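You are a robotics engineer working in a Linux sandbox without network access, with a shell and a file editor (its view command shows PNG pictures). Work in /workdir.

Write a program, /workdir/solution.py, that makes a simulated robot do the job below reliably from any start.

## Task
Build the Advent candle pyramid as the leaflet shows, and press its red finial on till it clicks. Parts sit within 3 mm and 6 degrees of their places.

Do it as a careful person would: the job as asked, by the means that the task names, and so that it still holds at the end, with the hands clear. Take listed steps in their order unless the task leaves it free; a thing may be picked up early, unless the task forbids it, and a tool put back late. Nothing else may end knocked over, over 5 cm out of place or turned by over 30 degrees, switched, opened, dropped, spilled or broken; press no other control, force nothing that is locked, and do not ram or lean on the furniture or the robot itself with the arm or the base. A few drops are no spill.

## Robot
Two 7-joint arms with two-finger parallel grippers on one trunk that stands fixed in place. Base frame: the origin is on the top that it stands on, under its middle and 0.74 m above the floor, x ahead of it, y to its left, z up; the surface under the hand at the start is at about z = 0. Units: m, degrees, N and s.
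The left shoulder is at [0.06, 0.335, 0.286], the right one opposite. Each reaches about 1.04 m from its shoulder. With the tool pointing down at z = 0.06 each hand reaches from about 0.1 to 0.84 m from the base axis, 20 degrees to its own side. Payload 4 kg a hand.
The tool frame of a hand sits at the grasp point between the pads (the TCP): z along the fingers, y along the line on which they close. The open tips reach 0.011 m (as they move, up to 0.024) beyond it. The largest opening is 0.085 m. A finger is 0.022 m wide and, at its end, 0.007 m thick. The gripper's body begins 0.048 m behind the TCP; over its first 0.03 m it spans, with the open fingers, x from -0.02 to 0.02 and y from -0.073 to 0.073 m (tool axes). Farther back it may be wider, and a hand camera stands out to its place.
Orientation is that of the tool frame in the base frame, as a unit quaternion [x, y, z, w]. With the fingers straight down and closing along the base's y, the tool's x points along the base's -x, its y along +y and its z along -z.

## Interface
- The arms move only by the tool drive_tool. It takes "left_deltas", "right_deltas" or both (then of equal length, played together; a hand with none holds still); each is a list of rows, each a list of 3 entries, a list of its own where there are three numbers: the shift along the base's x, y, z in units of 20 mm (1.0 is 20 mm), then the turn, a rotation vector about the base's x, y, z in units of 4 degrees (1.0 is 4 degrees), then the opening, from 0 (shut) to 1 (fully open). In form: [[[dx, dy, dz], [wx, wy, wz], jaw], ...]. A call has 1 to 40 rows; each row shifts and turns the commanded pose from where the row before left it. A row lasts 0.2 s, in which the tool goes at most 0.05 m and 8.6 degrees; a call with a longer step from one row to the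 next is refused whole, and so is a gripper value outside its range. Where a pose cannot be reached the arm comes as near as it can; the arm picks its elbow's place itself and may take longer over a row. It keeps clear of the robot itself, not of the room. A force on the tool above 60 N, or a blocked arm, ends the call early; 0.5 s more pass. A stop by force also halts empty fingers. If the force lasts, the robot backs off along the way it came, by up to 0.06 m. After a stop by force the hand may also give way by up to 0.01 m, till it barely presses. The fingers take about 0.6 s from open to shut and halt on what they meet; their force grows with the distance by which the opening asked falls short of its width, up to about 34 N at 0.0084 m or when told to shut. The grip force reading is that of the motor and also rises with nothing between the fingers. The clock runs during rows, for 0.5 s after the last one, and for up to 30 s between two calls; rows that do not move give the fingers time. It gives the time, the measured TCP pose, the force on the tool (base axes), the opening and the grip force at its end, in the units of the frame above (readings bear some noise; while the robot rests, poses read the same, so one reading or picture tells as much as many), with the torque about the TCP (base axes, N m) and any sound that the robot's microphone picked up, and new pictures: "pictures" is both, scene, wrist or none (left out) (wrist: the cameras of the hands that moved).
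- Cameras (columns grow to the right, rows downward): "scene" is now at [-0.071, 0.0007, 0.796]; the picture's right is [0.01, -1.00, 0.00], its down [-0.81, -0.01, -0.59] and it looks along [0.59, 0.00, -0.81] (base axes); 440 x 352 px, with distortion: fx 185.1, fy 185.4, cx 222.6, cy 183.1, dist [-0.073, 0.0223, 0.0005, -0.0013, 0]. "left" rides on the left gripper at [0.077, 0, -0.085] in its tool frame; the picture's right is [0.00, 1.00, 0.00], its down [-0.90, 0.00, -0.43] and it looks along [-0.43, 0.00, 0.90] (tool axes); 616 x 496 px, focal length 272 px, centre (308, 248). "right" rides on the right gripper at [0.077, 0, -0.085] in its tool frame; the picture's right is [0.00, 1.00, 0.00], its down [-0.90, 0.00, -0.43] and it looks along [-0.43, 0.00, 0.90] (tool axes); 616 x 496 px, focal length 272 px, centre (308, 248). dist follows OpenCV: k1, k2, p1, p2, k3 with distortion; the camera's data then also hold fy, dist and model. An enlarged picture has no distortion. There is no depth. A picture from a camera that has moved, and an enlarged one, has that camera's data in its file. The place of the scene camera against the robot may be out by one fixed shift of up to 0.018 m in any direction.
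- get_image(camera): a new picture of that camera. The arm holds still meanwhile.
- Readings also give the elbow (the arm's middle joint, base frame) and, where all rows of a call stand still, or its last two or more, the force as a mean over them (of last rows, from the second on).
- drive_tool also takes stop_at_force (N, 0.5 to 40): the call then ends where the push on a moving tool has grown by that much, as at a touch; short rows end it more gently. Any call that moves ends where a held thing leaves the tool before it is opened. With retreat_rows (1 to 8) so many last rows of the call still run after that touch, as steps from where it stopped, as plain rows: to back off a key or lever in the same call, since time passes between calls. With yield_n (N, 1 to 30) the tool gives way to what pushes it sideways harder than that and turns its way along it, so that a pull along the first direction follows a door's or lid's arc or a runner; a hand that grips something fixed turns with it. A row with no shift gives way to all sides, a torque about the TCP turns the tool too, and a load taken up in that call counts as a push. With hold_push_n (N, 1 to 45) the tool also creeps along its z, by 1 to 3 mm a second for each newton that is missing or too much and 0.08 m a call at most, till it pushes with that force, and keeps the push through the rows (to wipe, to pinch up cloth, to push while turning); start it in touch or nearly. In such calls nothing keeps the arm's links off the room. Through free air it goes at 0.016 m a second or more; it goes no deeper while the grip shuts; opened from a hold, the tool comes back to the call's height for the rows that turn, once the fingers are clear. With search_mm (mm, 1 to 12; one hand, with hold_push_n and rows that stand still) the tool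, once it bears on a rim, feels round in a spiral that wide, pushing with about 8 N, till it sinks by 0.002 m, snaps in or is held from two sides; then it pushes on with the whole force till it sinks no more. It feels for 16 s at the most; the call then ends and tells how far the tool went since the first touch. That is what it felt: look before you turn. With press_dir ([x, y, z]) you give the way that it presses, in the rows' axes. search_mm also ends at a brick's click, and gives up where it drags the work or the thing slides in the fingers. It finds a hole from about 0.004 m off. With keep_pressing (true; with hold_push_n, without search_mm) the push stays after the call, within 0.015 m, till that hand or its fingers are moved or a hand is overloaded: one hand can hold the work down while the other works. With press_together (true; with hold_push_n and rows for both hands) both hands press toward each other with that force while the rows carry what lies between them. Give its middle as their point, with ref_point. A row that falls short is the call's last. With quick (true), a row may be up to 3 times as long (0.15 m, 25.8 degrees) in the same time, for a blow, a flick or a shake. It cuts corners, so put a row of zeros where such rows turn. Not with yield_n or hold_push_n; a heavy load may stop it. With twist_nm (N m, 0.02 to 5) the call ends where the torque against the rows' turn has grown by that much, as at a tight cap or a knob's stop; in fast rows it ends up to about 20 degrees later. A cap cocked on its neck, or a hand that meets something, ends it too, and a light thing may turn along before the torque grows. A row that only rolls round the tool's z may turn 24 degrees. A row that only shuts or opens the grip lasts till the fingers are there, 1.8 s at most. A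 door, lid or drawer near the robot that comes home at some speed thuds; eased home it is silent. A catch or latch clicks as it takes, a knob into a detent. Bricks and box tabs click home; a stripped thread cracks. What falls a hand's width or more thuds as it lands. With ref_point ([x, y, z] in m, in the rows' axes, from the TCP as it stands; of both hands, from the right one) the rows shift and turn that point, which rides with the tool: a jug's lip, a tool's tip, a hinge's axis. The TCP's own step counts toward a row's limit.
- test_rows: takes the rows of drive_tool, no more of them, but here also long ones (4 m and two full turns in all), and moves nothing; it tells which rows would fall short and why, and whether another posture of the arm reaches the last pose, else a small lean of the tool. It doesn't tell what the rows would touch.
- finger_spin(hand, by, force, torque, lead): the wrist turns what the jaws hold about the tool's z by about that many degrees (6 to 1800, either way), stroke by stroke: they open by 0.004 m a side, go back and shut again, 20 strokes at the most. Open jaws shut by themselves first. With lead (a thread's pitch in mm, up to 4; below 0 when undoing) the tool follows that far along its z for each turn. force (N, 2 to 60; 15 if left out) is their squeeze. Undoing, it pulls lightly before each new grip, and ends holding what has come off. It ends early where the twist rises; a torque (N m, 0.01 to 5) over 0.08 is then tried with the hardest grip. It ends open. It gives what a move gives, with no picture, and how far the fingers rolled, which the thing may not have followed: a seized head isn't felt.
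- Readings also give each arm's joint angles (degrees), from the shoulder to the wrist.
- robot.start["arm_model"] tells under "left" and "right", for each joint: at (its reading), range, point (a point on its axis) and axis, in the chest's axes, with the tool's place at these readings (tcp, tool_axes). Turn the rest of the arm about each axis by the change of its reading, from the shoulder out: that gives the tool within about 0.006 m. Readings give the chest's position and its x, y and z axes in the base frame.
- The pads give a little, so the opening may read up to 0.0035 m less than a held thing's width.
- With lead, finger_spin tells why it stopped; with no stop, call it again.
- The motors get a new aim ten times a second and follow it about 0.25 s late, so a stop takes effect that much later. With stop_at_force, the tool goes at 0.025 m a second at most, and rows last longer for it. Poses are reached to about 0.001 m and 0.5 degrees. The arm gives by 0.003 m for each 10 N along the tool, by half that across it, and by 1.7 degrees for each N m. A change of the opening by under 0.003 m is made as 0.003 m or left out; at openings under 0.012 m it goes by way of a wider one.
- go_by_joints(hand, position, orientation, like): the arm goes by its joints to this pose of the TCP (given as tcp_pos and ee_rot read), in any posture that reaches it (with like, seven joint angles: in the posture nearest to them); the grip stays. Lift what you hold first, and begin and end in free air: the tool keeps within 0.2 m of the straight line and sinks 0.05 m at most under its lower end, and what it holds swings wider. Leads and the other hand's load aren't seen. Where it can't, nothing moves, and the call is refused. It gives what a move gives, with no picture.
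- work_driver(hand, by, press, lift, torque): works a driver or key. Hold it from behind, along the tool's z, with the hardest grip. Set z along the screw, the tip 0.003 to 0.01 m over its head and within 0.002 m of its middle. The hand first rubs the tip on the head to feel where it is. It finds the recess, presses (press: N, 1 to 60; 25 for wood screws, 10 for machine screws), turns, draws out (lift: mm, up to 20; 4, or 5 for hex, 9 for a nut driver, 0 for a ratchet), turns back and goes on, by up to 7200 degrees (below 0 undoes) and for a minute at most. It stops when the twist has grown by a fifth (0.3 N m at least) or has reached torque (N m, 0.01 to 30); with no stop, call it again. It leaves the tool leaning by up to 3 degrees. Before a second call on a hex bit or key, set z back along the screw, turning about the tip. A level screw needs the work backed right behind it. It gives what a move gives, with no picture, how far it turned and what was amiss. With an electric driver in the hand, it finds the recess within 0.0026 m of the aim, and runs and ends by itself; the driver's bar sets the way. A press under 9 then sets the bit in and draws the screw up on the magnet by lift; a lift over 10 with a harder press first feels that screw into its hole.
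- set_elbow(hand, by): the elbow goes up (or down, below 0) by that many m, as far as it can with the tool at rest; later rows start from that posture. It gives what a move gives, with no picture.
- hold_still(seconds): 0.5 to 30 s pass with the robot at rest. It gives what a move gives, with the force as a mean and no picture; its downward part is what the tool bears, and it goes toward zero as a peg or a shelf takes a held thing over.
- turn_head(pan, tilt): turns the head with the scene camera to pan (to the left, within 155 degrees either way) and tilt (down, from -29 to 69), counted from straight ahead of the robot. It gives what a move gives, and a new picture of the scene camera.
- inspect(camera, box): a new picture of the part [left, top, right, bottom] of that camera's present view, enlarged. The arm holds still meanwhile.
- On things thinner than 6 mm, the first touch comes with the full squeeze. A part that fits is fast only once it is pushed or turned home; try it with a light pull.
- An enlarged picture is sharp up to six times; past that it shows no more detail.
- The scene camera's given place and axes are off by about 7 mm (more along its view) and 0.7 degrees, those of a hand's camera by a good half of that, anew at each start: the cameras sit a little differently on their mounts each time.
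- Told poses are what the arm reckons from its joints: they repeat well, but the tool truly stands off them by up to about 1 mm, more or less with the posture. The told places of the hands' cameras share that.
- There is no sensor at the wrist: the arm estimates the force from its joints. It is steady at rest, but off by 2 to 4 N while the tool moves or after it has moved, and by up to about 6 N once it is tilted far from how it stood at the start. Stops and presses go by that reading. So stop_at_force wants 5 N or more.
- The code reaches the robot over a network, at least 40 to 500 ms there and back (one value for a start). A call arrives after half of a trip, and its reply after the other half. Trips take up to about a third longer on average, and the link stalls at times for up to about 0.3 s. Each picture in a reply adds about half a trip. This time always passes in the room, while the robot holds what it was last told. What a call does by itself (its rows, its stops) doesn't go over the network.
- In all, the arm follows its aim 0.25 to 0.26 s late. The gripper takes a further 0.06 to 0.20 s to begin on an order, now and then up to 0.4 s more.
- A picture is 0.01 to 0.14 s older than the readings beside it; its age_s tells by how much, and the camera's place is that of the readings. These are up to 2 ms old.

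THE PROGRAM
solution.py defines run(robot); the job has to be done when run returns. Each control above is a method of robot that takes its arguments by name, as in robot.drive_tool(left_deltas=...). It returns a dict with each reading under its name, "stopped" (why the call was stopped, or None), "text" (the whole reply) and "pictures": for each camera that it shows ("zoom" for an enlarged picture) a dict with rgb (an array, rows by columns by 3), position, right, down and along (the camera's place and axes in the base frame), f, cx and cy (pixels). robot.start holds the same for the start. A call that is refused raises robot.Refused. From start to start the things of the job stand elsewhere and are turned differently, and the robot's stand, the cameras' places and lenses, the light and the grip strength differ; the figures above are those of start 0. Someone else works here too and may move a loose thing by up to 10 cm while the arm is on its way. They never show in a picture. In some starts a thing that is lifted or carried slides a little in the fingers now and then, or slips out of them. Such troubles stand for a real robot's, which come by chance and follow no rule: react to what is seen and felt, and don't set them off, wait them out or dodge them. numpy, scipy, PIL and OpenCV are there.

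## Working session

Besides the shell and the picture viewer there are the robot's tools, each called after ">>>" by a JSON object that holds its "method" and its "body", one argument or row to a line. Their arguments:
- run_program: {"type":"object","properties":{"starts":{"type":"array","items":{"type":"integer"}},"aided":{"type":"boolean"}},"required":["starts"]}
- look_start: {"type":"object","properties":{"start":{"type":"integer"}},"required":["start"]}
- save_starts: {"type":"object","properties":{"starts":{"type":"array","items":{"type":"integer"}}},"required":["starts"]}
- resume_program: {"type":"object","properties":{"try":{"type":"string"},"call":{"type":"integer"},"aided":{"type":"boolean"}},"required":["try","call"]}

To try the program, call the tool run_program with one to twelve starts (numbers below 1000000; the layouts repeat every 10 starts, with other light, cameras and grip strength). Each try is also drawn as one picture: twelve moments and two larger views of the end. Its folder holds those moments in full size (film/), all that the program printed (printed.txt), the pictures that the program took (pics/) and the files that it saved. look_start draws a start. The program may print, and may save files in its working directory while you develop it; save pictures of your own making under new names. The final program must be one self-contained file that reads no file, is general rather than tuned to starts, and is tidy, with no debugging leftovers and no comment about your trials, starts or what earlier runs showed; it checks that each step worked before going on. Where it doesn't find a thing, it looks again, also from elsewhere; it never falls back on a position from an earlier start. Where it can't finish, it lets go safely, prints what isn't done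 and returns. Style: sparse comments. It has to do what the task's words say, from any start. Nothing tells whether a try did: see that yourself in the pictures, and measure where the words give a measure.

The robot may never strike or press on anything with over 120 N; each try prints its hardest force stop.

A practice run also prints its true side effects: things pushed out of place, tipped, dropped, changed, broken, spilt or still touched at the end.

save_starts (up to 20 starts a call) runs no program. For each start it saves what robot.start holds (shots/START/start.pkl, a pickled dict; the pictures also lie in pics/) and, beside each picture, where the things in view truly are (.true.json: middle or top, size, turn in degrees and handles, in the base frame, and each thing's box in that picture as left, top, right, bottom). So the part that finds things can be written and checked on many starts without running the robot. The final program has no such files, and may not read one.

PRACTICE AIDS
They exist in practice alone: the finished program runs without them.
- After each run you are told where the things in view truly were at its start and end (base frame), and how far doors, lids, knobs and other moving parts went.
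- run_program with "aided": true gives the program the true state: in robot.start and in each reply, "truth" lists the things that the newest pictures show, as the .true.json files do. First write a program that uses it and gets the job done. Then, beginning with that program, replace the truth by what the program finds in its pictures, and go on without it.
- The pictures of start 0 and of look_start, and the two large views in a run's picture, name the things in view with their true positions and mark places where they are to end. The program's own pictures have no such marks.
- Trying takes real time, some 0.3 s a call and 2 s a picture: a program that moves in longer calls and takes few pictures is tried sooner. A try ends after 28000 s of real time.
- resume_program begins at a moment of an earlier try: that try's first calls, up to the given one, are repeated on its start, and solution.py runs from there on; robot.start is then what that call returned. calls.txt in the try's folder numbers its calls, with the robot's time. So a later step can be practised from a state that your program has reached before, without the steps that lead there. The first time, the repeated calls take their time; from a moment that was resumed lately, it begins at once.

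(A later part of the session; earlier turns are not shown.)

```bash
cd /workdir; cat dev/job.py
```

```text
# ---------------------------------------------------------------- grips

@dataclass(eq=False)
class Grip:
    """A pose of the tool, the height on the part at which it grips, and the part's width there."""
    T: np.ndarray
    z: float
    width: float
    play: float = 13.0
    drawback: float = 0.0


def top_grips(part, short=0.0, slant=0.0):
    """Grips from the part's top. They may stop short of the usual depth, or slant between the pads."""
    kind = part.kind
    z = kind.tip + short + 11 * abs(np.sin(np.radians(slant)))
    hold = frame((0, 0, z), turn(y=slant)) @ frame((0, 0, reach(kind.width)), DOWN)
    spins = range(45, 360, 90) if kind is CROSS else range(0, 360, 15)
    return [Grip(T @ hold, z, kind.width, drawback=short + abs(slant) / 4) for T in spun(part.T, spins)]


def side_grips(part):
    kind, grips = part.kind, []
    depths = [10.5] if tilt_of(part.T) > 135 else [7, 4.5, 2]
    for z in {*kind.holds, *np.arange(5, kind.height - 10, 12)}:
        width = kind.girth(z)
        for depth, yaw, slant in product(depths, (0, 180), (0, -20, 20, -40, 40)):
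            T = tool(part.at(z), bearing(part.T[:3, 2]) + yaw) @ frame(R=turn(y=slant))
            T = backed(T, reach(width) - depth)
            if width < 60 and T[:3, 2] @ part.T[:3, 2] > -0.77:
                drawback = abs(slant) / 4 + 10 * (z not in kind.holds) + 20 * (not top_is_free(kind, inv(T) @ part.T))
                grips.append(Grip(T, z, width, drawback=drawback))
    return grips


def covered_to(grip):
    """Up to what height the fingers cover a part that sits so between them."""
    return apply(inv(grip), list(product((-11, 11), [0], (4, 24))))[:, 2].max()


def top_is_free(kind, grip):
    return grip[2, 2] > -0.2 and covered_to(grip) < max(kind.tip, 8)


def held_by_top(hand):
    return hand.grip[2, 2] < -0.85


def hover(kind, T):
    return backed(T, max(kind.height - kind.tip + 15, 45))


def clear_height(boxes, T, cloud):
    T = raised(T, max(0, BASE_TOP + 15 - lowest(boxes, T)))
    while clearance(boxes, T, cloud) < 14:
        T = raised(T, 8)
    return T[2, 3]


def over(hand, T, parts):
    """The pose, raised till the hand and its load are higher than all these parts."""
    top = max((p.cloud[:, 2].max() for p in parts), default=0) + 10
    return raised(T, max(0, top - lowest(hand.boxes(), T)))


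# ---------------------------------------------------------------- the job

class Job:
    def __init__(self, robot):
        self.troubles = (Trouble, robot.Refused)
        self.hands = [Hand(robot, "left"), Hand(robot, "right")]
        self.active = self.hands[0]
        self.base, self.trays, self.parts, self.seats = upright(480, 0, BASE_TOP), {}, [], leaflet()
        self.turntable = next(seat for seat in self.seats if seat.kind is TURNTABLE)

    # ------------------------------------------------------------ what is where

    def known(self, without=None):
        gone = [without] + [hand.part for hand in self.hands]
        return [p for p in self.parts if p.state != "lost" and p not in gone]

    def cloud(self, without=None):
        return np.concatenate([np.zeros((0, 3))] + [p.cloud for p in self.known(without)])

    def beside(self, X, within, without=None):
        """The parts that come so close to these points, seen from above."""
        return [p for p in self.known(without) if cdist(p.cloud[:, :2], X[:, :2]).min() < within]

    def covers(self, part):
        """Whether this is a large part that has fallen onto the pyramid."""
        return part.kind.wide and part.state == "fallen" and part in self.beside(self.base[None, :3, 3], 70)

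    def headroom(self, X):
        """How high the lowest of these points is above the table, the trays and the base."""
        ground = BASE_TOP * (np.hypot(*apply(inv(self.base), X)[:, :2].T) < 101)
        for T, size in self.trays.values():
            ground = np.maximum(ground, TRAY_TOP * np.all(np.abs(apply(inv(T), X)[:, :2]) < np.add(size, 1), 1))
        return (X[:, 2] - ground).min()

    def room(self, part, X):
        """How far these points are, seen from above, from the other parts and from the steps that they lie beside."""
        things = [self.cloud(part)]
        if X[:, 2].min() < TRAY_TOP:
            things += [apply(self.base, circle(100, 100, 0))]
            things += [apply(T, rectangle(*size).cloud) for T, size in self.trays.values()]
        return cdist(X[:, :2], np.concatenate(things)[:, :2]).min(1)

    def goal(self, seat):
        T = self.base if not seat.on else seat.on.part.T if seat.on.part else self.goal(seat.on)
        return upright(*T[:3, 3], yaw_of(T)) @ seat.offset

    def filled(self, *kinds):
        return [seat for seat in self.seats if seat.part and seat.kind in kinds]

    def open_seats(self):
        return [seat for seat in self.seats if not seat.done]

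    def note_move(self, seat, by):
        """Notes that the part in a seat, or the base for none, has moved with all that it bears."""
        if seat:
            seat.part.T = by @ seat.part.T
        else:
            self.base = by @ self.base
        for borne in self.seats:
            if borne.on is seat and borne.part:
                self.note_move(borne, by)

    # ------------------------------------------------------------ moving about

    def travel(self, hand, goal):
        """Rises till the way is clear, crosses over while turning, and comes down."""
        if lean_of(goal) < 10 and hand.joints[5] < 0:
            hand.unwind()
        boxes, cloud = hand.boxes(), self.cloud()
        for _ in range(2):
            way = hand.way_to(goal)
            z = maximum_filter1d([clear_height(boxes, T, cloud) for T in way], 3)
            z = np.minimum(np.maximum.accumulate(z), np.maximum.accumulate(z[::-1])[::-1])
            if hand.go(*[raised(T, h - T[2, 3]) for T, h in zip(way, z)], goal):
                break
            if dist(hand.p, goal[:3, 3]) < 4:
                return
        raise Trouble(f"the {hand.name} hand did not get to {goal[:3, 3].round()}")

    def park(self, hand):
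        rest = tool((450, 400 * hand.side, 300), 120 * hand.side)
        if dist(hand.p, rest[:3, 3]) > 10:
            self.travel(hand, rest)

    def other(self, hand):
        return self.hands[hand is self.hands[0]]

    def use(self, hand):
        self.park(self.other(hand))
        self.active = hand
        return hand

    def hand_for(self, spot):
        return self.use(self.hands[int(spot[1] < 0)])

    def choose(self, hand, grips, part):
        """Of these grips, one that the arm reaches and that leaves the most room round the hand."""
        cloud = self.cloud(part)

        def cost(grip):
            boxes = hand_boxes(grip.width + grip.play)
            room = min(clearance(boxes, grip.T, cloud[cloud[:, 2] > lowest(boxes, grip.T)]), 14) + grip.play
            return grip.drawback + abs(hand.yaw(grip.T) - 180 * hand.side) / 40 + lean_of(grip.T) / 10 - room

        for grip in sorted((g for g in grips if hand.can_turn_to(g.T)), key=cost):
            if lean_of(grip.T) < 10 or hand.can_reach(grip.T):
                b = hand_boxes(grip.width + grip.play); print(' chose z %.0f play %.0f drawback %.0f room %.1f' % (grip.z, grip.play, grip.drawback, clearance(b, grip.T, cloud[cloud[:, 2] > lowest(b, grip.T)])))  #D
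                return grip
        raise Trouble(f"the {hand.name} hand has no way to the {part.kind.name}")

    def clear_grips(self, part, grips):
        """Those of the grips with which the hand meets nothing, each opened as wide as there is room for."""
        cloud = self.cloud(part)

        def is_clear(grip):
            boxes = hand_boxes(grip.width + grip.play)
            return (self.headroom(corners(boxes, grip.T)) > 0.5 and clearance(boxes[4:], grip.T, part.cloud) > 1
                    and all(clearance(boxes, backed(grip.T, back), cloud) > 1 for back in (0, 25, 50)))

        tries = ([grip, replace(grip, play=6.0)] for grip in grips if lean_of(grip.T) < 50)
        return [grip for widths in tries if (grip := next(filter(is_clear, widths), None))]

    # ------------------------------------------------------------ finding things

    def find_base(self, hand):
        whole = Group([(BASE_RIM, np.eye(4)), (BASE, np.eye(4))]
                      + [(s.kind.shape, inv(self.base) @ s.part.T) for s in self.filled(*KINDS)])
        hand.jaw = 1.0
        for x, y, yaw in ((500, 0, 180), (480, 100, 110), (480, -100, 250)):
            self.travel(hand, tool((x, y * hand.side, 320), yaw * hand.side))
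            views = [hand.look()]
            T, _ = search(views, whole, spun(self.base, range(-42, 45, 6)), grid(220, 4), 4)
            T, score = search(views, whole, spun(T, range(-44, 45, 2)), grid(8, 1.5), 1.5, hand.hidden)
            print('base', hand.name, T[:3, 3], 'yaw %.1f score %.2f' % (yaw_of(T), score)); keep(views[0], 'base', pose=T)  #D
            if score > (0.12 if dist(T[:3, 3], self.base[:3, 3]) < 5 else 0.3):
                T, _ = fit(views, whole, T, (3, 3, 0, 0, 0, 2), hidden=hand.hidden)
                return self.note_move(None, T @ inv(self.base))
        raise Trouble("the base is not to be seen")

    def calibrate(self, hand):
        """Finds how the camera truly sits on the hand, from the base's holes seen from several sides."""
        self.find_base(self.use(hand))
        seen = []

        def misfit(x):
            T, mount, out = upright(x[6], x[7], BASE_TOP, x[8]), screw(x), []
            for view, spot, uv in seen:
                view.T, X = view.told @ mount, apply(T, spot)
                out.append((view.project(X) - uv) / view.scale(X))
            return np.append(out, x[:6] * [0.03, 0.03, 0.03, 0.3, 0.3, 0.3])

        for yaw, rise, back, aside in ((225, 150, 0, 0), (260, 100, 50, 0), (180, 190, 0, 60), (180, 90, 50, 0),
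                                       (135, 170, 30, -60), (90, 110, 50, 0), (45, 190, 0, 0)):
            yaw *= hand.side
            self.travel(hand, tool(self.base[:3, 3] + [*(polar(back, yaw) + polar(aside, yaw + 90)), rise], yaw))
            view = hand.look(self.base[:3, 3], 190)
            T, _ = search([view], BASE, spun(self.base, (-2, 0, 2)), grid(20, 1.5), 1.5, hand.hidden)
            T, _ = fit([view], BASE, T, (9, 9, 9, 2, 2, 5), hidden=hand.hidden)
            for *spot, r in BASE_HOLES:
                U, share = fit([view], hole(r), T @ frame(spot), (1, 1, 0, 0, 0, 0), (1.0, 0.8), hand.hidden)
                uv = view.project(U[:3, 3])
                if share > 0.55 and view.shows(uv, 15):
                    seen.append((view, spot, uv))
            guess = [0] * 6 + [*self.base[:2, 3], yaw_of(self.base)]
            best = least_squares(misfit, guess, loss="soft_l1", f_scale=0.2)
            hand.mount, self.base = screw(best.x), upright(*best.x[6:8], BASE_TOP, best.x[8])
        print('cal', hand.name, len(seen), best.x.round(2), best.fun.std().round(3))  #D
        hand.calibrated = len(seen) >= 12 and best.fun.std() < 0.5
        if not hand.calibrated:
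            hand.mount = np.eye(4)
            raise Trouble(f"the {hand.name} camera's views of the base do not agree")

    def survey(self, hand, aside):
        """Finds the tray on this hand's side. Returns what seems to stand on it."""
        s, hand.jaw = hand.side, 1.0
        self.travel(hand, tool((480, 315 * s, 370), 90 * s))
        views, poses = [hand.look()], spun(upright(470, 315 * s, TRAY_TOP), range(-30, 31, 2))
        trays = [(*search(views, rectangle(*size), poses, grid(150, 4), 4), size) for size in TRAY_SIZES]
        T, score, size = max(trays, key=lambda tray: tray[1])
        for yaw in (90 * s, 270 * s):
            self.travel(hand, tool((*(T[:2, 3] + polar(25, yaw) + polar(aside, yaw + 90)), 300), yaw))
            views.append(hand.look())
        T, _ = fit(views, rectangle(*size), T, (4, 4, 0, 0, 0, 2), (5, 3, 2), hand.hidden)
        self.trays[s] = T, size
        print('tray', T[:3, 3], 'yaw %.1f score %.2f' % (yaw_of(T), score), size); [keep(v, 'tray_%s%d' % (hand.name, k), pose=T, size=size) for k, v in enumerate(views)]  #D
        return [(score, part) for kind in KINDS for score, part in
                sweep(views[1:], kind, standing(kind, kind.stock), T[:2, 3], (170, 170), 4 if kind.wide else 2)
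                if np.all(np.abs(apply(inv(T), part.at(0))[:2]) < size)]

    def take_stock(self):
        """Finds the parts that wait on the trays."""
        kept = [p for p in self.parts if p.state != "stocked"]
        for aside in (-40, 55, 10):
            sightings = [s for hand in (self.active, self.other(self.active))
                         for s in self.survey(self.use(hand), aside)]
            self.parts = list(kept)
            for score, part in sorted(sightings, key=lambda s: -s[0]):
                kind = part.kind
                free = all(dist(part.T[:2, 3], p.T[:2, 3]) > max(kind.radius, p.kind.radius) + 5 for p in self.parts)
                if score > 0.36 and free and sum(p.kind is kind for p in self.parts) < kind.count:
                    self.parts.append(part)
            print('found', len(self.parts), ' '.join('%s %.2f' % (p.kind.name[:3], s) for s, p in sorted(sightings, key=lambda s: -s[0]) if p in self.parts), '| false', ' '.join(['%s %.2f' % (p.kind.name[:3], s) for s, p in sorted(sightings, key=lambda s: -s[0]) if all(dist(p.T[:2, 3], q.T[:2, 3]) > max(p.kind.radius, q.kind.radius) + 5 for q in self.parts)][:3]))  #D
            if len(self.parts) == len(self.seats):
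                break

    def measure(self, hand, part, radius=7):
        """Looks at a standing part and corrects its pose. Returns the picture, or None if the part is not there."""
        kind, view = part.kind, hand.look_at(part, radius + 4)
        yaws = {TURNTABLE: range(-60, 60, 3), CROSS: range(-6, 7), FAN: range(-18, 18)}.get(kind, [0])
        T, score = search([view], kind.shape, spun(part.T, yaws), grid(radius, 1), 1, hand.hidden)
        T, _ = fit([view], kind.shape, T, (3, 3, 0.1, 0.1, 0.1, 3 * kind.wide), hidden=hand.hidden)
        print(' measure', kind.name, T[:3, 3], 'moved', T[:3, 3] - part.T[:3, 3], 'yaw %.1f score %.2f share %.2f' % (yaw_of(T), score, _)); keep(view, kind.name + '_measure', pose=T, tool=hand.T, gap=hand.gap)  #D
        if score < 0.33:
            return None
        part.T = upright(*T[:2, 3], part.T[2, 3], yaw_of(T))
        return view

    def find_mark(self, hand, seat, T, mark):
        view = hand.look(T[:3, 3], 190 if mark is POSTS else 50)
        yaws = range(-3, 4) if mark is POSTS else [0]
        U, score = search([view], mark, spun(T, yaws), grid(6, 0.7), 0.7, hand.hidden)
        U, share = fit([view], mark, U, (3, 3, 0.1, 0, 0, 3 if mark is POSTS else 0), hidden=hand.hidden)
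        _ = share  #D
        print(' seat yaw %.0f' % hand.yaw(hand.T), U[:3, 3], 'moved', U[:3, 3] - T[:3, 3], 'score %.2f share %.2f' % (score, _)); keep(view, seat.kind.name + '_seat', pose=U, tool=hand.T, gap=hand.gap, grip=hand.grip, mark=[k for k, v in globals().items() if v is mark])  #D
< truncated lines 292-525 >
...rip):
        T = grip.T @ frame((0, -hand.middle, 0))
        near, hand.jaw = backed(T, 12), (grip.width + grip.play) / 85
        hand.go(backed(T, (T[:3, 3] - hand.p) @ T[:3, 2]), near, step=20)
        hand.settle(np.zeros(3), near[:3, 3])
        hand.feel(12 * T[:3, 2], 4)
        if dist(hand.p, T[:3, 3]) > 3:
            raise Trouble(f"the fingers met something beside the {part.kind.name}")
        hand.open_to(0)
        print(' closed yaw %.0f lean %.0f gap %.1f' % (hand.yaw(T), lean_of(T), hand.gap), hand.force, 'off', hand.p - T[:3, 3])  #D
        if abs(hand.gap - grip.width) > 4 or hand.gap < 3.5:
            raise Trouble(f"the fingers did not close on the {part.kind.name}")
        hand.take(part, grip.z)

    def seize(self, hand, part, grip):
        hand.jaw = (grip.width + grip.play) / 85
        self.travel(hand, backed(grip.T, 50))
        self.grasp(hand, part, grip)

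    def release(self, hand, back):
        hand.part = None
        hand.open_to(hand.gap + 12)
        hand.go(backed(hand.aim, back), step=12)

    def pick(self, part, seat):
        hand, kind = self.hand_for(part.middle), part.kind
        grip = self.choose(hand, top_grips(part), part)
        hand.jaw, above = (grip.width + grip.play) / 85, hover(kind, grip.T)
        near = [p for p in self.parts if p.state == "stocked" and dist(p.T[:2, 3], part.T[:2, 3]) < 200]
        self.travel(hand, over(hand, above, near))
        view = self.measure(hand, part)
        if view and hand.p[2] > above[2, 3] + 10:
            hand.go(above, step=25)
            view = self.measure(hand, part)
        if not view:
            raise Trouble(f"the {kind.name} is not where it was")
        part.home, grips = part.T, top_grips(part)
        if kind is SINGER and (face := facing(view, part.T)) is not None:
            part.T = face
            grips = [g for g in grips if hand.can_turn_to(self.goal(seat) @ inv(face) @ g.T)]
        self.grasp(hand, part, self.choose(hand, grips, part))
        hand.go(raised(hand.aim, 20), step=7)

    def next_part(self, seat):
        """The part to take up for a seat: one that lies over it, else one that has fallen, else the nearest."""
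        goal = self.goal(seat)
        if all(p.state == "seated" for p in self.parts if p.kind is seat.kind):
            self.parts.append(Part(seat.kind, goal, state="lost"))
        lying = [p for p in self.beside(goal[None, :3, 3], seat.kind.radius + 15) if p.state == "fallen"]
        return min(lying or (p for p in self.parts if p.kind is seat.kind and p.state != "seated"),
                   key=lambda p: (p.state == "stocked", dist(p.T[:2, 3], goal[:2, 3])))

    def cage(self, seat):
        """The later seats that have to be emptied for the hand to get at this one."""
        bars = self.filled(CROSS, FAN, *((PILLAR, SHAFT) if seat.kind is SINGER else ()))
        return [s for s in self.seats[self.seats.index(seat):] if s in bars]

    def fetch(self, seat):
        """Returns a hand that holds a part for this seat by its top."""
        for _ in range(30):
            hand = next((self.use(hand) for hand in self.hands if hand.part), None)
            if not hand and (cage := self.cage(seat)):
                self.unseat(cage[-1])
            elif not hand and (part := self.next_part(seat)).state == "stocked":
                self.pick(part, seat)
            elif not hand:
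                self.retrieve(part)
            elif hand.part.kind is not seat.kind:
                self.set_aside(hand)
            elif held_by_top(hand):
                return hand
            elif top_is_free(seat.kind, hand.grip):
                self.hand_over(hand)
            else:
                self.lay_down(hand)
        raise Impasse(f"the fingers cannot get at the fallen {seat.kind.name}")

    def pose_for(self, hand, goal):
        """The pose of the tool that sets the held part at a goal, if need be turned another way."""
        kind = hand.part.kind
        exact, turned = ([Grip(T @ inv(hand.grip), kind.tip, kind.width) for T in spun(goal, np.arange(0, 360, step))]
                         for step in (kind.period or 15, 15))
        return self.choose(hand, exact if any(hand.can_turn_to(g.T) for g in exact) else turned, hand.part).T

    def place(self, hand, seat):
        part, kind, goal = hand.part, seat.kind, self.goal(seat)
        pose = self.pose_for(hand, goal)
        spin = inv(goal) @ pose @ hand.grip
        above = raised(pose, max(50, kind.gates[0] + 20))
        behind = min(0, (inv(above) @ goal)[0, 3])
        aside = above @ frame((behind - kind.aside[0], kind.aside[1] * hand.side, 0))
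        self.travel(hand, over(hand, aside, [p for p in self.parts if p.state == "seated"]))
        goal = self.find_mark(hand, seat, goal, seat.mark)
        if hand.p[2] > aside[2, 3] + 10 and not kind.wide:
            hand.go(aside, step=25)
            goal = self.find_mark(hand, seat, goal, seat.mark)
        centres = [goal[:3, 3]] * len(kind.gates)
        if kind is CROSS:
            collar = raised(np.eye(4), kind.gates[1])
            centres[:2] = [(inv(collar) @ self.find_mark(hand, seat, collar @ goal, SPINDLE))[:3, 3]] * 2
        if kind.wide:
            hand.go(raised(above, hand.p[2] - above[2, 3]), step=25)
        self.check_grip(hand)
        hand.go(raised(goal @ spin @ inv(hand.grip), kind.gates[0] + 10), step=15)
        self.insert(hand, (goal @ spin)[:3, :3], centres)
        part.T, part.state, seat.part = goal @ spin, "seated", part
        self.release(hand, max(kind.height - kind.tip + 15, 45))

    def insert(self, hand, R, centres):
        """Lowers the held part onto its seat. Where it catches, it is lifted, looked at and tried a little aside."""
        kind = hand.part.kind
        ends = [gate + 3 for gate in kind.gates[1:]] + [-1.5]
        for k, (centre, gate, end) in enumerate(zip(centres, kind.gates, ends)):
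            for aside in [(0, 0, 0)] * 2 + circle(1.2, 6, 0) + circle(2.4, 0 if k else 10, 0):
                foot, spot = hand.grip[:3, 3], centre + aside + [0, 0, gate + 3]
                if k == 0:
                    hand.settle(foot, spot)
                elif dist(apply(hand.T, foot)[:2], spot[:2]) > 0.7:
                    hand.bring(foot, spot, touching=True)
                start, before = hand.aim, apply(hand.T, foot) - centre
                stopped = hand.feel((0, 0, end - before[2]))
                print(' insert gate', gate, before, '->', apply(hand.T, foot) - centre, hand.force, bool(stopped))  #D
                if apply(hand.T, foot)[2] - centre[2] < max(end, 0) + (5 if kind is FINIAL else 2.5):
                    break
                hand.go(start, step=4, touching=k > 0)
                self.check_grip(hand)
                held = hand.aim @ hand.grip
                if np.linalg.norm(rotvec(R @ held[:3, :3].T)) > 1.5:
                    hand.go(frame(held[:3, 3], R) @ inv(hand.grip), touching=k > 0)
            else:
                raise Trouble(f"the {kind.name} did not go in")

    def check_seat(self, hand, seat, yaw):
        """Looks at a seated part, from several sides if need be. Returns the picture, or None if the part is gone."""
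        part, kind = seat.part, seat.kind
        for _ in range(3):
            T = hover(kind, tool(part.at(kind.tip + reach(kind.width)), yaw))
            if dist(hand.p, T[:3, 3]) > 10 or abs(wrap(hand.yaw(hand.aim) - yaw)) > 5:
                self.travel(hand, raised(T, clear_height(hand.boxes(), T, self.cloud()) - T[2, 3]))
            if view := self.measure(hand, part, 5):
                return view
            yaw = hand.next_yaw()
        part.state, seat.part, seat.done = "fallen", None, False

    def twist(self, hand, part, by):
        """Takes a seated part again and moves it in its plane."""
        grips = [g for g in top_grips(part)
                 if hand.can_turn_to(by @ g.T) and abs(hand.yaw(by @ g.T) - hand.yaw(g.T)) < 150]
        grip = self.choose(hand, self.clear_grips(part, grips), part)
        self.seize(hand, part, grip)
        if part.kind.wide:
            self.check_grip(hand)
        T = by @ part.T @ inv(hand.grip)
        hand.go(frame((*T[:2, 3], hand.aim[2, 3]), turn(z=yaw_of(T @ inv(hand.aim))) @ hand.aim[:3, :3]), touching=True)
        hand.part = None
        hand.open_to(grip.width + grip.play)
        hand.go(hover(part.kind, hand.aim), step=12)

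    def align(self, hand, seat):
        """Checks that a part stands in its seat, and turns it the way that the leaflet shows."""
        part, kind, yaw = seat.part, seat.kind, hand.yaw(hand.aim)
        for allowed in np.arange(2, 6, 0.25):
            if seat.on is self.turntable:
                self.find_turn(hand)
            view = self.check_seat(hand, seat, yaw)
            if not view:
                raise Trouble(f"the {kind.name} has not stayed in its seat")
            if kind is SINGER:
                face, yaw = facing(view, part.T), hand.next_yaw()
                if face is None:
                    continue
                part.T = face
            spin = wrap(yaw_of(self.goal(seat)) - yaw_of(part.T), kind.period) if kind.period else 0.0
            print(' check', kind.name, 'off', part.T[:3, 3] - self.goal(seat)[:3, 3], 'error %.1f orbit 0' % spin)  #D
            if abs(spin) < allowed:
                return
            by = about(part.T[:3, 3], turn(z=np.clip(spin, -120, 120)))
            self.twist(hand, part, by)
            part.T, yaw = by @ part.T, hand.yaw(hand.aim)
        raise Trouble(f"the {kind.name} does not face the right way")

    def lead_back(self):
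        """The turntable gives way to a touch. It is led back by a singer."""
        table, singers = self.turntable.part, [s.part for s in self.filled(SINGER)]
        for allowed in np.arange(3, 5, 0.15):
            off = wrap(yaw_of(self.base) - yaw_of(table.T), 120)
            if abs(off) < allowed:
                return
            print(' lead back %.1f' % off)  #D
            by = about(table.T[:3, 3], turn(z=np.clip(off, -20, 20)))
            handle = max(singers, key=lambda p: len(self.clear_grips(p, top_grips(p))))
            if (cage := self.filled(PILLAR, SHAFT)) and not self.clear_grips(handle, top_grips(handle)):
                self.unseat(cage[-1])
                continue
            self.twist(self.active, handle, by)
            self.note_move(self.turntable, by)
            self.find_turn(self.active)
        raise Trouble("the turntable does not stay as it is turned")

    def press(self, hand, part):
        finger, top = np.array([0, 3.5, reach(0)]), part.at(part.kind.height)
        hand.open_to(0)
        hand.settle(finger, top + [0, 0, 7])
        start, rest = hand.aim, hand.force[2]
        for depth in np.arange(1.5, 40, 1.5):
            stopped = hand.go(raised(start, -depth), touching=True)
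            print(' press', apply(hand.T, finger) - top, hand.force)  #D
            if stopped or hand.clicked or hand.force[2] - rest > 50 or apply(hand.T, finger)[2] < top[2] - 8:
                break
        hand.go(raised(start, 20), step=6)
        hand.open_to(30)
        if not hand.clicked:
            raise Trouble("the finial did not click")

    def fill(self, seat):
        print(seat.kind.name, 'call', _n[0])  #D
        if not seat.part:
            hand = self.fetch(seat)
            if seat is not self.open_seats()[0]:
                return
            self.place(hand, seat)
        hand = self.active
        self.align(hand, seat)
        if seat.on is self.turntable:
            self.lead_back()
        if seat.kind is FINIAL and not any(h.clicked for h in self.hands):
            self.press(hand, seat.part)
            self.align(hand, seat)
        seat.done = seat.part is not None

    # ------------------------------------------------------------ the whole

    def review(self):
        """Finds what has been lost, checks what has been built, and finds what has been knocked out of it."""
        for part in [p for p in self.parts if p.state == "lost"]:
            self.seek(part)
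        if any(map(self.covers, self.parts)):
            return
        filled, hand, knocked = self.filled(*KINDS), self.active, []
        for seat in [] if self.filled(FAN) else reversed(filled):
            part, bears = seat.part, seat is self.turntable or any(s.on is seat and s.part for s in filled)
            if not bears and not self.check_seat(hand, seat, hand.yaw(hand.aim)):
                print(f"A {part.kind.name} has been knocked out of its seat.")
                knocked.append(part)
        for seat in self.filled(SHAFT, CROSS, FAN)[-1:]:
            seat.done = False
        for part in knocked:
            self.seek(part)

    def back_off(self):
        hand = self.active
        if hand.part and hand.part.state != "seated":
            hand.go(raised(hand.aim, 40), step=10)
        else:
            self.release(hand, 60)

    def look_again(self):
        """After a trouble, frees the hands and sees how things now stand."""
        self.back_off()
        if not self.parts:
            return
        hand = self.use(self.other(self.active) if self.active.part else self.active)
        self.find_base(hand)
        if self.turntable.part and not self.filled(CROSS):
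            self.find_turn(hand, 180)
        self.set_aside(self.other(hand))
        self.review()
        if all(p.state in ("stocked", "seated") for p in self.parts):
            self.take_stock()

    def advance(self):
        for hand in self.hands:
            if not hand.calibrated:
                self.calibrate(hand)
        if not self.parts:
            self.take_stock()
        while seats := self.open_seats():
            self.fill(seats[0])

    def build(self):
        for attempt in range(20):
            try:
                if attempt:
                    self.look_again()
                return self.advance()
            except self.troubles as trouble:
                print("Trouble:", trouble)
        raise Impasse("there were too many troubles")

    def stand_clear(self):
        """Sets down what the hands still hold, and takes them away."""
        hands = self.active, self.other(self.active)
        for step in [self.back_off] + [partial(s, hand) for hand in hands
                                       for s in (self.put_back, self.lay_down, self.park)]:
            try:
                step()
            except self.troubles as trouble:
                print("Trouble:", trouble)


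def run(robot):
    robot = spy(robot)  #D
    job = Job(robot)
    attach(job)  #D
    try:
        job.build()
        print("Done: the pyramid stands and its finial has clicked.")
    except Impasse as impasse:
        print(f"Not done, as {impasse}. Still to be set:", ", ".join(s.kind.name for s in job.open_seats()))
    finally:
        job.stand_clear()
```

```bash
cd /workdir; sed -n 288,530p dev/job.py
```

```text
        U, score = search([view], mark, spun(T, yaws), grid(6, 0.7), 0.7, hand.hidden)
        U, share = fit([view], mark, U, (3, 3, 0.1, 0, 0, 3 if mark is POSTS else 0), hidden=hand.hidden)
        _ = share  #D
        print(' seat yaw %.0f' % hand.yaw(hand.T), U[:3, 3], 'moved', U[:3, 3] - T[:3, 3], 'score %.2f share %.2f' % (score, _)); keep(view, seat.kind.name + '_seat', pose=U, tool=hand.T, gap=hand.gap, grip=hand.grip, mark=[k for k, v in globals().items() if v is mark])  #D
        if score < 0.33 or share < 0.3:
            raise Trouble(f"the seat of the {seat.kind.name} is not where it was")
        return U

    def find_turn(self, hand, most=48):
        """Sees how the turntable stands, by its holes and the singers in them."""
        T = self.turntable.part.T
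        borne = [(s.kind.shape, s.offset) for s in self.filled(SINGER, SHAFT)]
        whole, view = Group([(TURNTABLE.shape, np.eye(4)), *borne]), hand.look(T[:3, 3] + [0, 0, 25], 130)
        U, _ = search([view], whole, spun(T, range(-most, most, 4)), grid(4, 2), 2, hand.hidden)
        U, score = search([view], whole, spun(U, range(-3, 4)), grid(2, 1), 1, hand.hidden)
        U, _ = fit([view], whole, U, (2, 2, 0.1, 0, 0, 3), hidden=hand.hidden)
        print(' turn %.1f moved' % wrap(yaw_of(U) - yaw_of(self.base), 120), U[:3, 3] - T[:3, 3], 'by %.1f score %.2f' % (yaw_of(U @ inv(T)), score)); keep(view, 'turntable_turn', pose=U)  #D
        spin = wrap(yaw_of(U) - yaw_of(T), 360 if len(self.filled(SINGER)) % 3 else 120)
        if score > 0.3:
            self.note_move(self.turntable, upright(*U[:2, 3], T[2, 3], yaw_of(T) + spin) @ inv(T))

    def check_grip(self, hand):
        """Looks whether the held part has slid or swung in the fingers, and corrects its pose there."""
        kind, grip = hand.part.kind, hand.grip
        views = [hand.look_at(Part(kind, hand.T @ grip), 12)]
        views[0].T = LENS @ hand.mount
        poses = spun(grip, range(-14, 15, 2)) if kind.wide else [
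            about((0, 0, 24), turn(x=roll)) @ grip for roll in (0, -1.5, 1.5, -3, 3)]
        slack = np.array([0.02, 1, 2, 0.1, 0.02, 3] if kind.wide else [0.02, 1, 2, 1.5, 0.02, 0])
        slides = np.array(list(product([0], (0, -1, 1), np.arange(-5, 13, 0.5))))
        G, score = search(views, kind.shape, poses, slides, 1, hand.hidden)
        swung = [about((0, 0, 18), turn(y=swing)) @ G for swing in range(-16, 17)]
        S, better = search(views, kind.shape, swung, np.array(list(product((0, -1, 1), [0], range(-4, 5)))), 1,
                           hand.hidden)
        if better > score + 0.1:
            G, _ = fit(views, kind.shape, S, np.maximum(slack, (0.5, 0, 0, 0, 3, 0)), hidden=hand.hidden)
            print('SWUNG')  #D
        else:
            G, _ = fit(views, kind.shape, G, slack, hidden=hand.hidden)
            if not -2.5 < G[2, 3] - grip[2, 3] < 1.5: print('SLID')  #D
            if -2.5 < G[2, 3] - grip[2, 3] < 1.5:
                G[2, 3] = grip[2, 3]
        print(' grip', grip[:3, 3], 'moved', G[:3, 3] - grip[:3, 3], rotvec(G[:3, :3] @ grip[:3, :3].T), 'score %.2f share %.2f gap %.1f' % (score, _, hand.gap), '| slid', S[:3, 3] - grip[:3, 3], rotvec(S[:3, :3] @ grip[:3, :3].T), '%.2f vs %.2f share 0' % (better, score)); keep(views[0], kind.name + '_grip', pose=G, slid=S, before=grip, gap=hand.gap)  #D
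        if max(score, better) > 0.33:
            hand.grip = G
        if score > 0.45:
            hand.middle = apply(G, (0, 0, kind.tip))[1]

    # ------------------------------------------------------------ fallen parts

    def look_round(self, hand, part, poses):
        views = []
        for T in poses:
            self.travel(hand, T)
            views.append(hand.look_at(part, 25))
        return views

    def is_loose(self, found):
        """Whether a sighting is clear of the leaflet's pictures and of the parts whose places are known."""
        return found.middle[0] > 290 and np.mean(cdist(found.cloud[::3], self.cloud()).min(1, initial=9) < 6) < 0.5

    def suspects(self, part, poses):
        """What may be a fallen part: first round where it was last, then all over the table."""
        kind, last = part.kind, np.clip(part.middle[:2], (380, -450), (560, 450))
        odd = resting(kind, (18, 50), (30, 55, 75, 115)) + resting(kind, (45, 75, 105, 135, 165), (0, *kind.lies))
        areas = [(last, (135, 225), poses), (last, (45, 290), poses + odd)]
        areas += [(centre, (135, 225), poses) for centre in product((540, 330), (0, 330, -330))]
        for centre, yaws, poses in areas:
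            hand, views = self.hand_for(centre), []
            hand.jaw = 1.0
            for yaw in yaws:
                self.travel(hand, tool((*centre, 280), yaw * hand.side))
                views.append(hand.look())
                keep(views[-1], kind.name + '_seek', known=[(p.kind.name, p.T) for p in self.known()], poses=len(poses))  #D
            t0 = _time.process_time()  #D
            sightings = (p for score, p in sweep(views, kind, poses, centre, (150, 150), 3) if score > 0.2)
            rated = [(refine(views, p, [1.5]), p) for p in distinct(filter(self.is_loose, sightings), 16, [0.5])]
            print(' seek', centre, '%.0fs' % (_time.process_time() - t0), ' '.join('%d,%d,%d:%.2f' % (*p.middle, s) for s, p in sorted(rated, key=lambda r: -r[0])[:8]))  #D
            yield from [p for rating, p in sorted(rated, key=lambda r: -r[0]) if rating > 0.08 and self.is_loose(p)][:6]

    def examine(self, guess, poses):
        """Finds from close by how a part lies. Returns None if there is no such part."""
        kind, hand = guess.kind, self.hand_for(guess.middle)
        spot = (*np.clip(guess.middle[:2], (340, -600), (640, 600)), guess.middle[2] + 110)
        near = [p for p in self.known() if dist(p.middle[:2], spot[:2]) < 100] + [guess]
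        hand.jaw = 1.0
        views = self.look_round(hand, guess, [over(hand, tool(spot, a * hand.side), near) for a in (260, 160, 60)])
        rivals = [guess, Part(kind, guess.T @ about((0, 0, kind.height / 2), turn(x=180)))]
        rivals += distinct((p for _, p in sweep(views, kind, poses, guess.middle[:2], (0, 0), 2)), 4, [0, 1])
        rated = [(refine(views, p, (3, 2, 1)), p) for p in rivals]
        best = max(rated, key=lambda r: r[0]); print(' examine', kind.name, best[1].middle, 'tilt %.1f' % tilt_of(best[1].T), 'axis', best[1].T[:3, 2], 'low %.1f' % best[1].cloud[:, 2].min(), np.array([(r[0], 1) for r in rated]).ravel()); [keep(v, kind.name + '_examine%d' % k, pose=best[1].T) for k, v in enumerate(views)]  #D
        rated = [(rating * sum(len(outline(v, kind.shape, p.T)[0]) for v in views) ** 0.5, p)
                 for rating, p in rated if rating > 0.15 and self.is_loose(p) and painted(views, kind, p.T, STILL)[0]]
        return righted(max(rated, key=lambda r: r[0])[1]) if rated else None

    def seek(self, part):
        kind, ruled_out = part.kind, []
        own = max(round(self.goal(seat)[2, 3]) for seat in self.seats if seat.kind is kind)
        levels = {0, 18, own} | ({150, 172} if kind is FINIAL else set())
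        poses = [T for z in levels for T in standing(kind, z)] + resting(kind, levels, kind.lies)
        if kind.height > 60:
            poses += leaning(own) + leaning(kind.stock)
        expected, part.state = [Part(kind, part.T)] * (part.state == "fallen"), "lost"
        for guess in chain(expected, self.suspects(part, poses)):
            if all(dist(guess.middle, spot) > 12 for spot in ruled_out):
                ruled_out.append(guess.middle)
                if found := self.examine(guess, poses):
                    part.T, part.state = found.T, "fallen"
                    return
        raise Impasse(f"the fallen {kind.name} is nowhere to be seen")

    def retrieve(self, part):
        """Picks up a fallen part, or else makes room for that."""
        self.seek(part)
        roof, near = self.filled(CROSS, FAN), self.beside(part.cloud, 8, part)
        if any(s.part in near and s.part.T[2, 3] > part.middle[2] for s in roof):
            return self.unseat(roof[-1])
        covers = self.covers(part)
        hand = self.hand_for(part.middle + (0 if part.home is None else part.home[:3, 3] / 3))
        grips = top_grips(part) + top_grips(part, 3)
        if tilt_of(part.T) > 10:
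            grips += [grip for slant in (-26, -14, 14, 26) for grip in top_grips(part, 0, slant)]
        if tilt_of(part.T) > 35:
            grips += side_grips(part)
        grips = self.clear_grips(part, [grip for grip in grips if hand.can_turn_to(grip.T)])
        print(' clear grips', len(grips))  #D
        try:
            grip = self.choose(hand, grips, part)
        except Trouble:
            return self.make_room(hand, part)
        self.seize(hand, part, grip)
        hand.go(raised(hand.aim, 30), step=7)
        if covers:
            raise Trouble(f"the {part.kind.name} lay on the pyramid, and may have upset it")

    def make_room(self, hand, part):
        near = self.beside(part.core, 50, part)
        if lying := [p for p in near if p.state == "fallen"
                     and (p.kind.height, p.middle[2]) > (part.kind.height, part.middle[2])]:
            self.retrieve(lying[0])
        elif seats := [s for s in self.filled(SINGER, CANDLE, PILLAR, SHAFT, CROSS, FAN) if s.part in near]:
            self.unseat(seats[-1])
        else:
            self.drag(hand, part)

    def unseat(self, seat):
        """Takes a part that is in the way back to its tray."""
        part = seat.part
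        print(' unseat', part.kind.name, part.T[:3, 3])  #D
        hand = self.hand_for((part.T if part.home is None else part.home)[:3, 3])
        if self.check_seat(hand, seat, 180 * hand.side):
            self.seize(hand, part, self.choose(hand, self.clear_grips(part, top_grips(part)), part))
            part.state, seat.part, seat.done = "fallen", None, False
            hand.go(raised(hand.aim, part.kind.gates[0] + 15), step=5)
            self.set_aside(hand)

    def set_aside(self, hand):
        self.put_back(hand)
        self.lay_down(hand)

    def put_back(self, hand):
        """Puts the held part back on its tray, if this hand can."""
        part = hand.part
        if part and part.home is not None and held_by_top(hand) and hand.side * part.home[1, 3] > 0:
            pose, part.home = self.pose_for(hand, part.home), None
            T, gates = pose @ hand.grip, part.kind.gates
            self.travel(self.use(hand), raised(pose, max(50, gates[0] + 20)))
            self.check_grip(hand)
            self.insert(hand, T[:3, :3], [T[:3, 3]] * len(gates))
            part.T, part.state = T, "stocked"
            self.release(hand, 60)

    def drag(self, hand, part):
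        """Rolls or slides a part a little toward free room, with the shut fingertips on top of it."""
        X = part.cloud
        tops = X[X[:, 2] > X[:, 2].max() - 1.5]
        strokes = {}
        for heading, ahead, top in product(range(0, 360, 30), (0, 5), tops[::len(tops) // 6 + 1]):
            way = np.append(polar(1, heading), 0)
            gain = np.minimum(self.room(part, part.core + 10 * way), 40).mean()
            for yaw in (heading, heading + 180):
                T = tool(top + ahead * way + [0, 0, reach(0)], yaw)
                start, end = (Grip(frame(s * way) @ T, 0, -6, 6, ahead / 5 - 10 * gain) for s in (0, 20 - 2 * ahead))
                if len(self.clear_grips(part, [start, end])) == 2:
                    strokes[start] = end.T[:3, 3] - T[:3, 3]
        start = self.choose(hand, strokes, part)
        hand.jaw = 0.0
        self.travel(hand, raised(start.T, 15))
        hand.feel((0, 0, -20))
        print(' drag', strokes[start], 'touch', hand.p - start.T[:3, 3])  #D
        hand.go(frame(strokes[start] - [0, 0, 1.2]) @ hand.aim, step=3, touching=True, stop_at_force=15)
        hand.go(raised(hand.aim, 30), step=5)
        part.T = frame(strokes[start] / 2) @ part.T

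    def lay_down(self, hand):
        """Lays the held part across a free patch of the table."""
        if not hand.part:
            return
        part, (x, _, z) = hand.part, hand.grip[:3, 2]
        level = frame(R=turn(y=0 if part.kind.wide else np.clip(wrap(bearing((x, z)), 180), -40, 40)))
        poses = [tool((345, y, 0), yaw * hand.side) @ level for y in range(-120, 121, 30) for yaw in (90, 270)]
        poses = [raised(T, -lowest(hand.boxes(), T)) for T in poses]
        T = max(poses, key=lambda T: self.room(part, Part(part.kind, T @ hand.grip).cloud).min())
        print(' lay down', T[:3, 3], 'lean %.0f' % lean_of(T))  #D
        self.travel(self.use(hand), raised(T, 40))
        hand.feel((0, 0, -42))
        part.T, part.state = hand.T @ hand.grip, "fallen"
        self.release(hand, 60)

    def hand_over(self, giver):
        """Passes a part that is held by its side to the other hand, which takes it by its top."""
        part, taker, s = giver.part, self.other(giver), giver.side
        kind, along = part.kind, giver.grip[:3, 2]
        lean, short = np.degrees(np.arccos(-along[2])) / 2, max(0, covered_to(giver.grip) + 1 - kind.tip)
        offer = tool((470, 20 * s, 150), s * (270 if along[0] < 0 else 90), (-s * lean, 0))
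        take = tool((470, -20 * s, 150), -s * 180, (s * lean, 0))
        rise = max(clear_height(hand.boxes(), T, self.cloud()) for hand, T in ((giver, offer), (taker, take))) - 130
        self.travel(giver, raised(offer, rise))
        part.T = giver.T @ giver.grip

        def top_grip():
            return min(top_grips(part, short), key=lambda g: np.linalg.norm(rotvec(g.T[:3, :3] @ take[:3, :3].T)))

        self.active, taker.jaw = taker, 1.0
        views = self.look_round(taker, part, spun(backed(top_grip().T, kind.height - kind.tip + 50), (-50, 50, 0)))
        T, _ = search(views, kind.shape, [part.T], cube(5, 1.5), 2)
        T, score = search(views, kind.shape, [T], cube(3, 0.5), 1)
        T, _ = fit(views, kind.shape, T, (2, 2, 2, 0.5, 0.1, 0.1))
        print(' offered', kind.name, T[:3, 3] - part.T[:3, 3], rotvec(T[:3, :3] @ part.T[:3, :3].T), 'score %.2f share %.2f' % (score, _)); [keep(v, kind.name + '_offered%d' % k, pose=T, before=part.T) for k, v in enumerate(views)]  #D
        if score < 0.25:
            return self.lay_down(giver)
        part.T = T
        self.grasp(taker, part, top_grip())
        self.release(giver, 80)

    # ------------------------------------------------------------ handling parts

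    def grasp(self, hand, part, grip):
        T = grip.T @ frame((0, -hand.middle, 0))
        near, hand.jaw = backed(T, 12), (grip.width + grip.play) / 85
        hand.go(backed(T, (T[:3, 3] - hand.p) @ T[:3, 2]), near, step=20)
        hand.settle(np.zeros(3), near[:3, 3])
        hand.feel(12 * T[:3, 2], 4)
```

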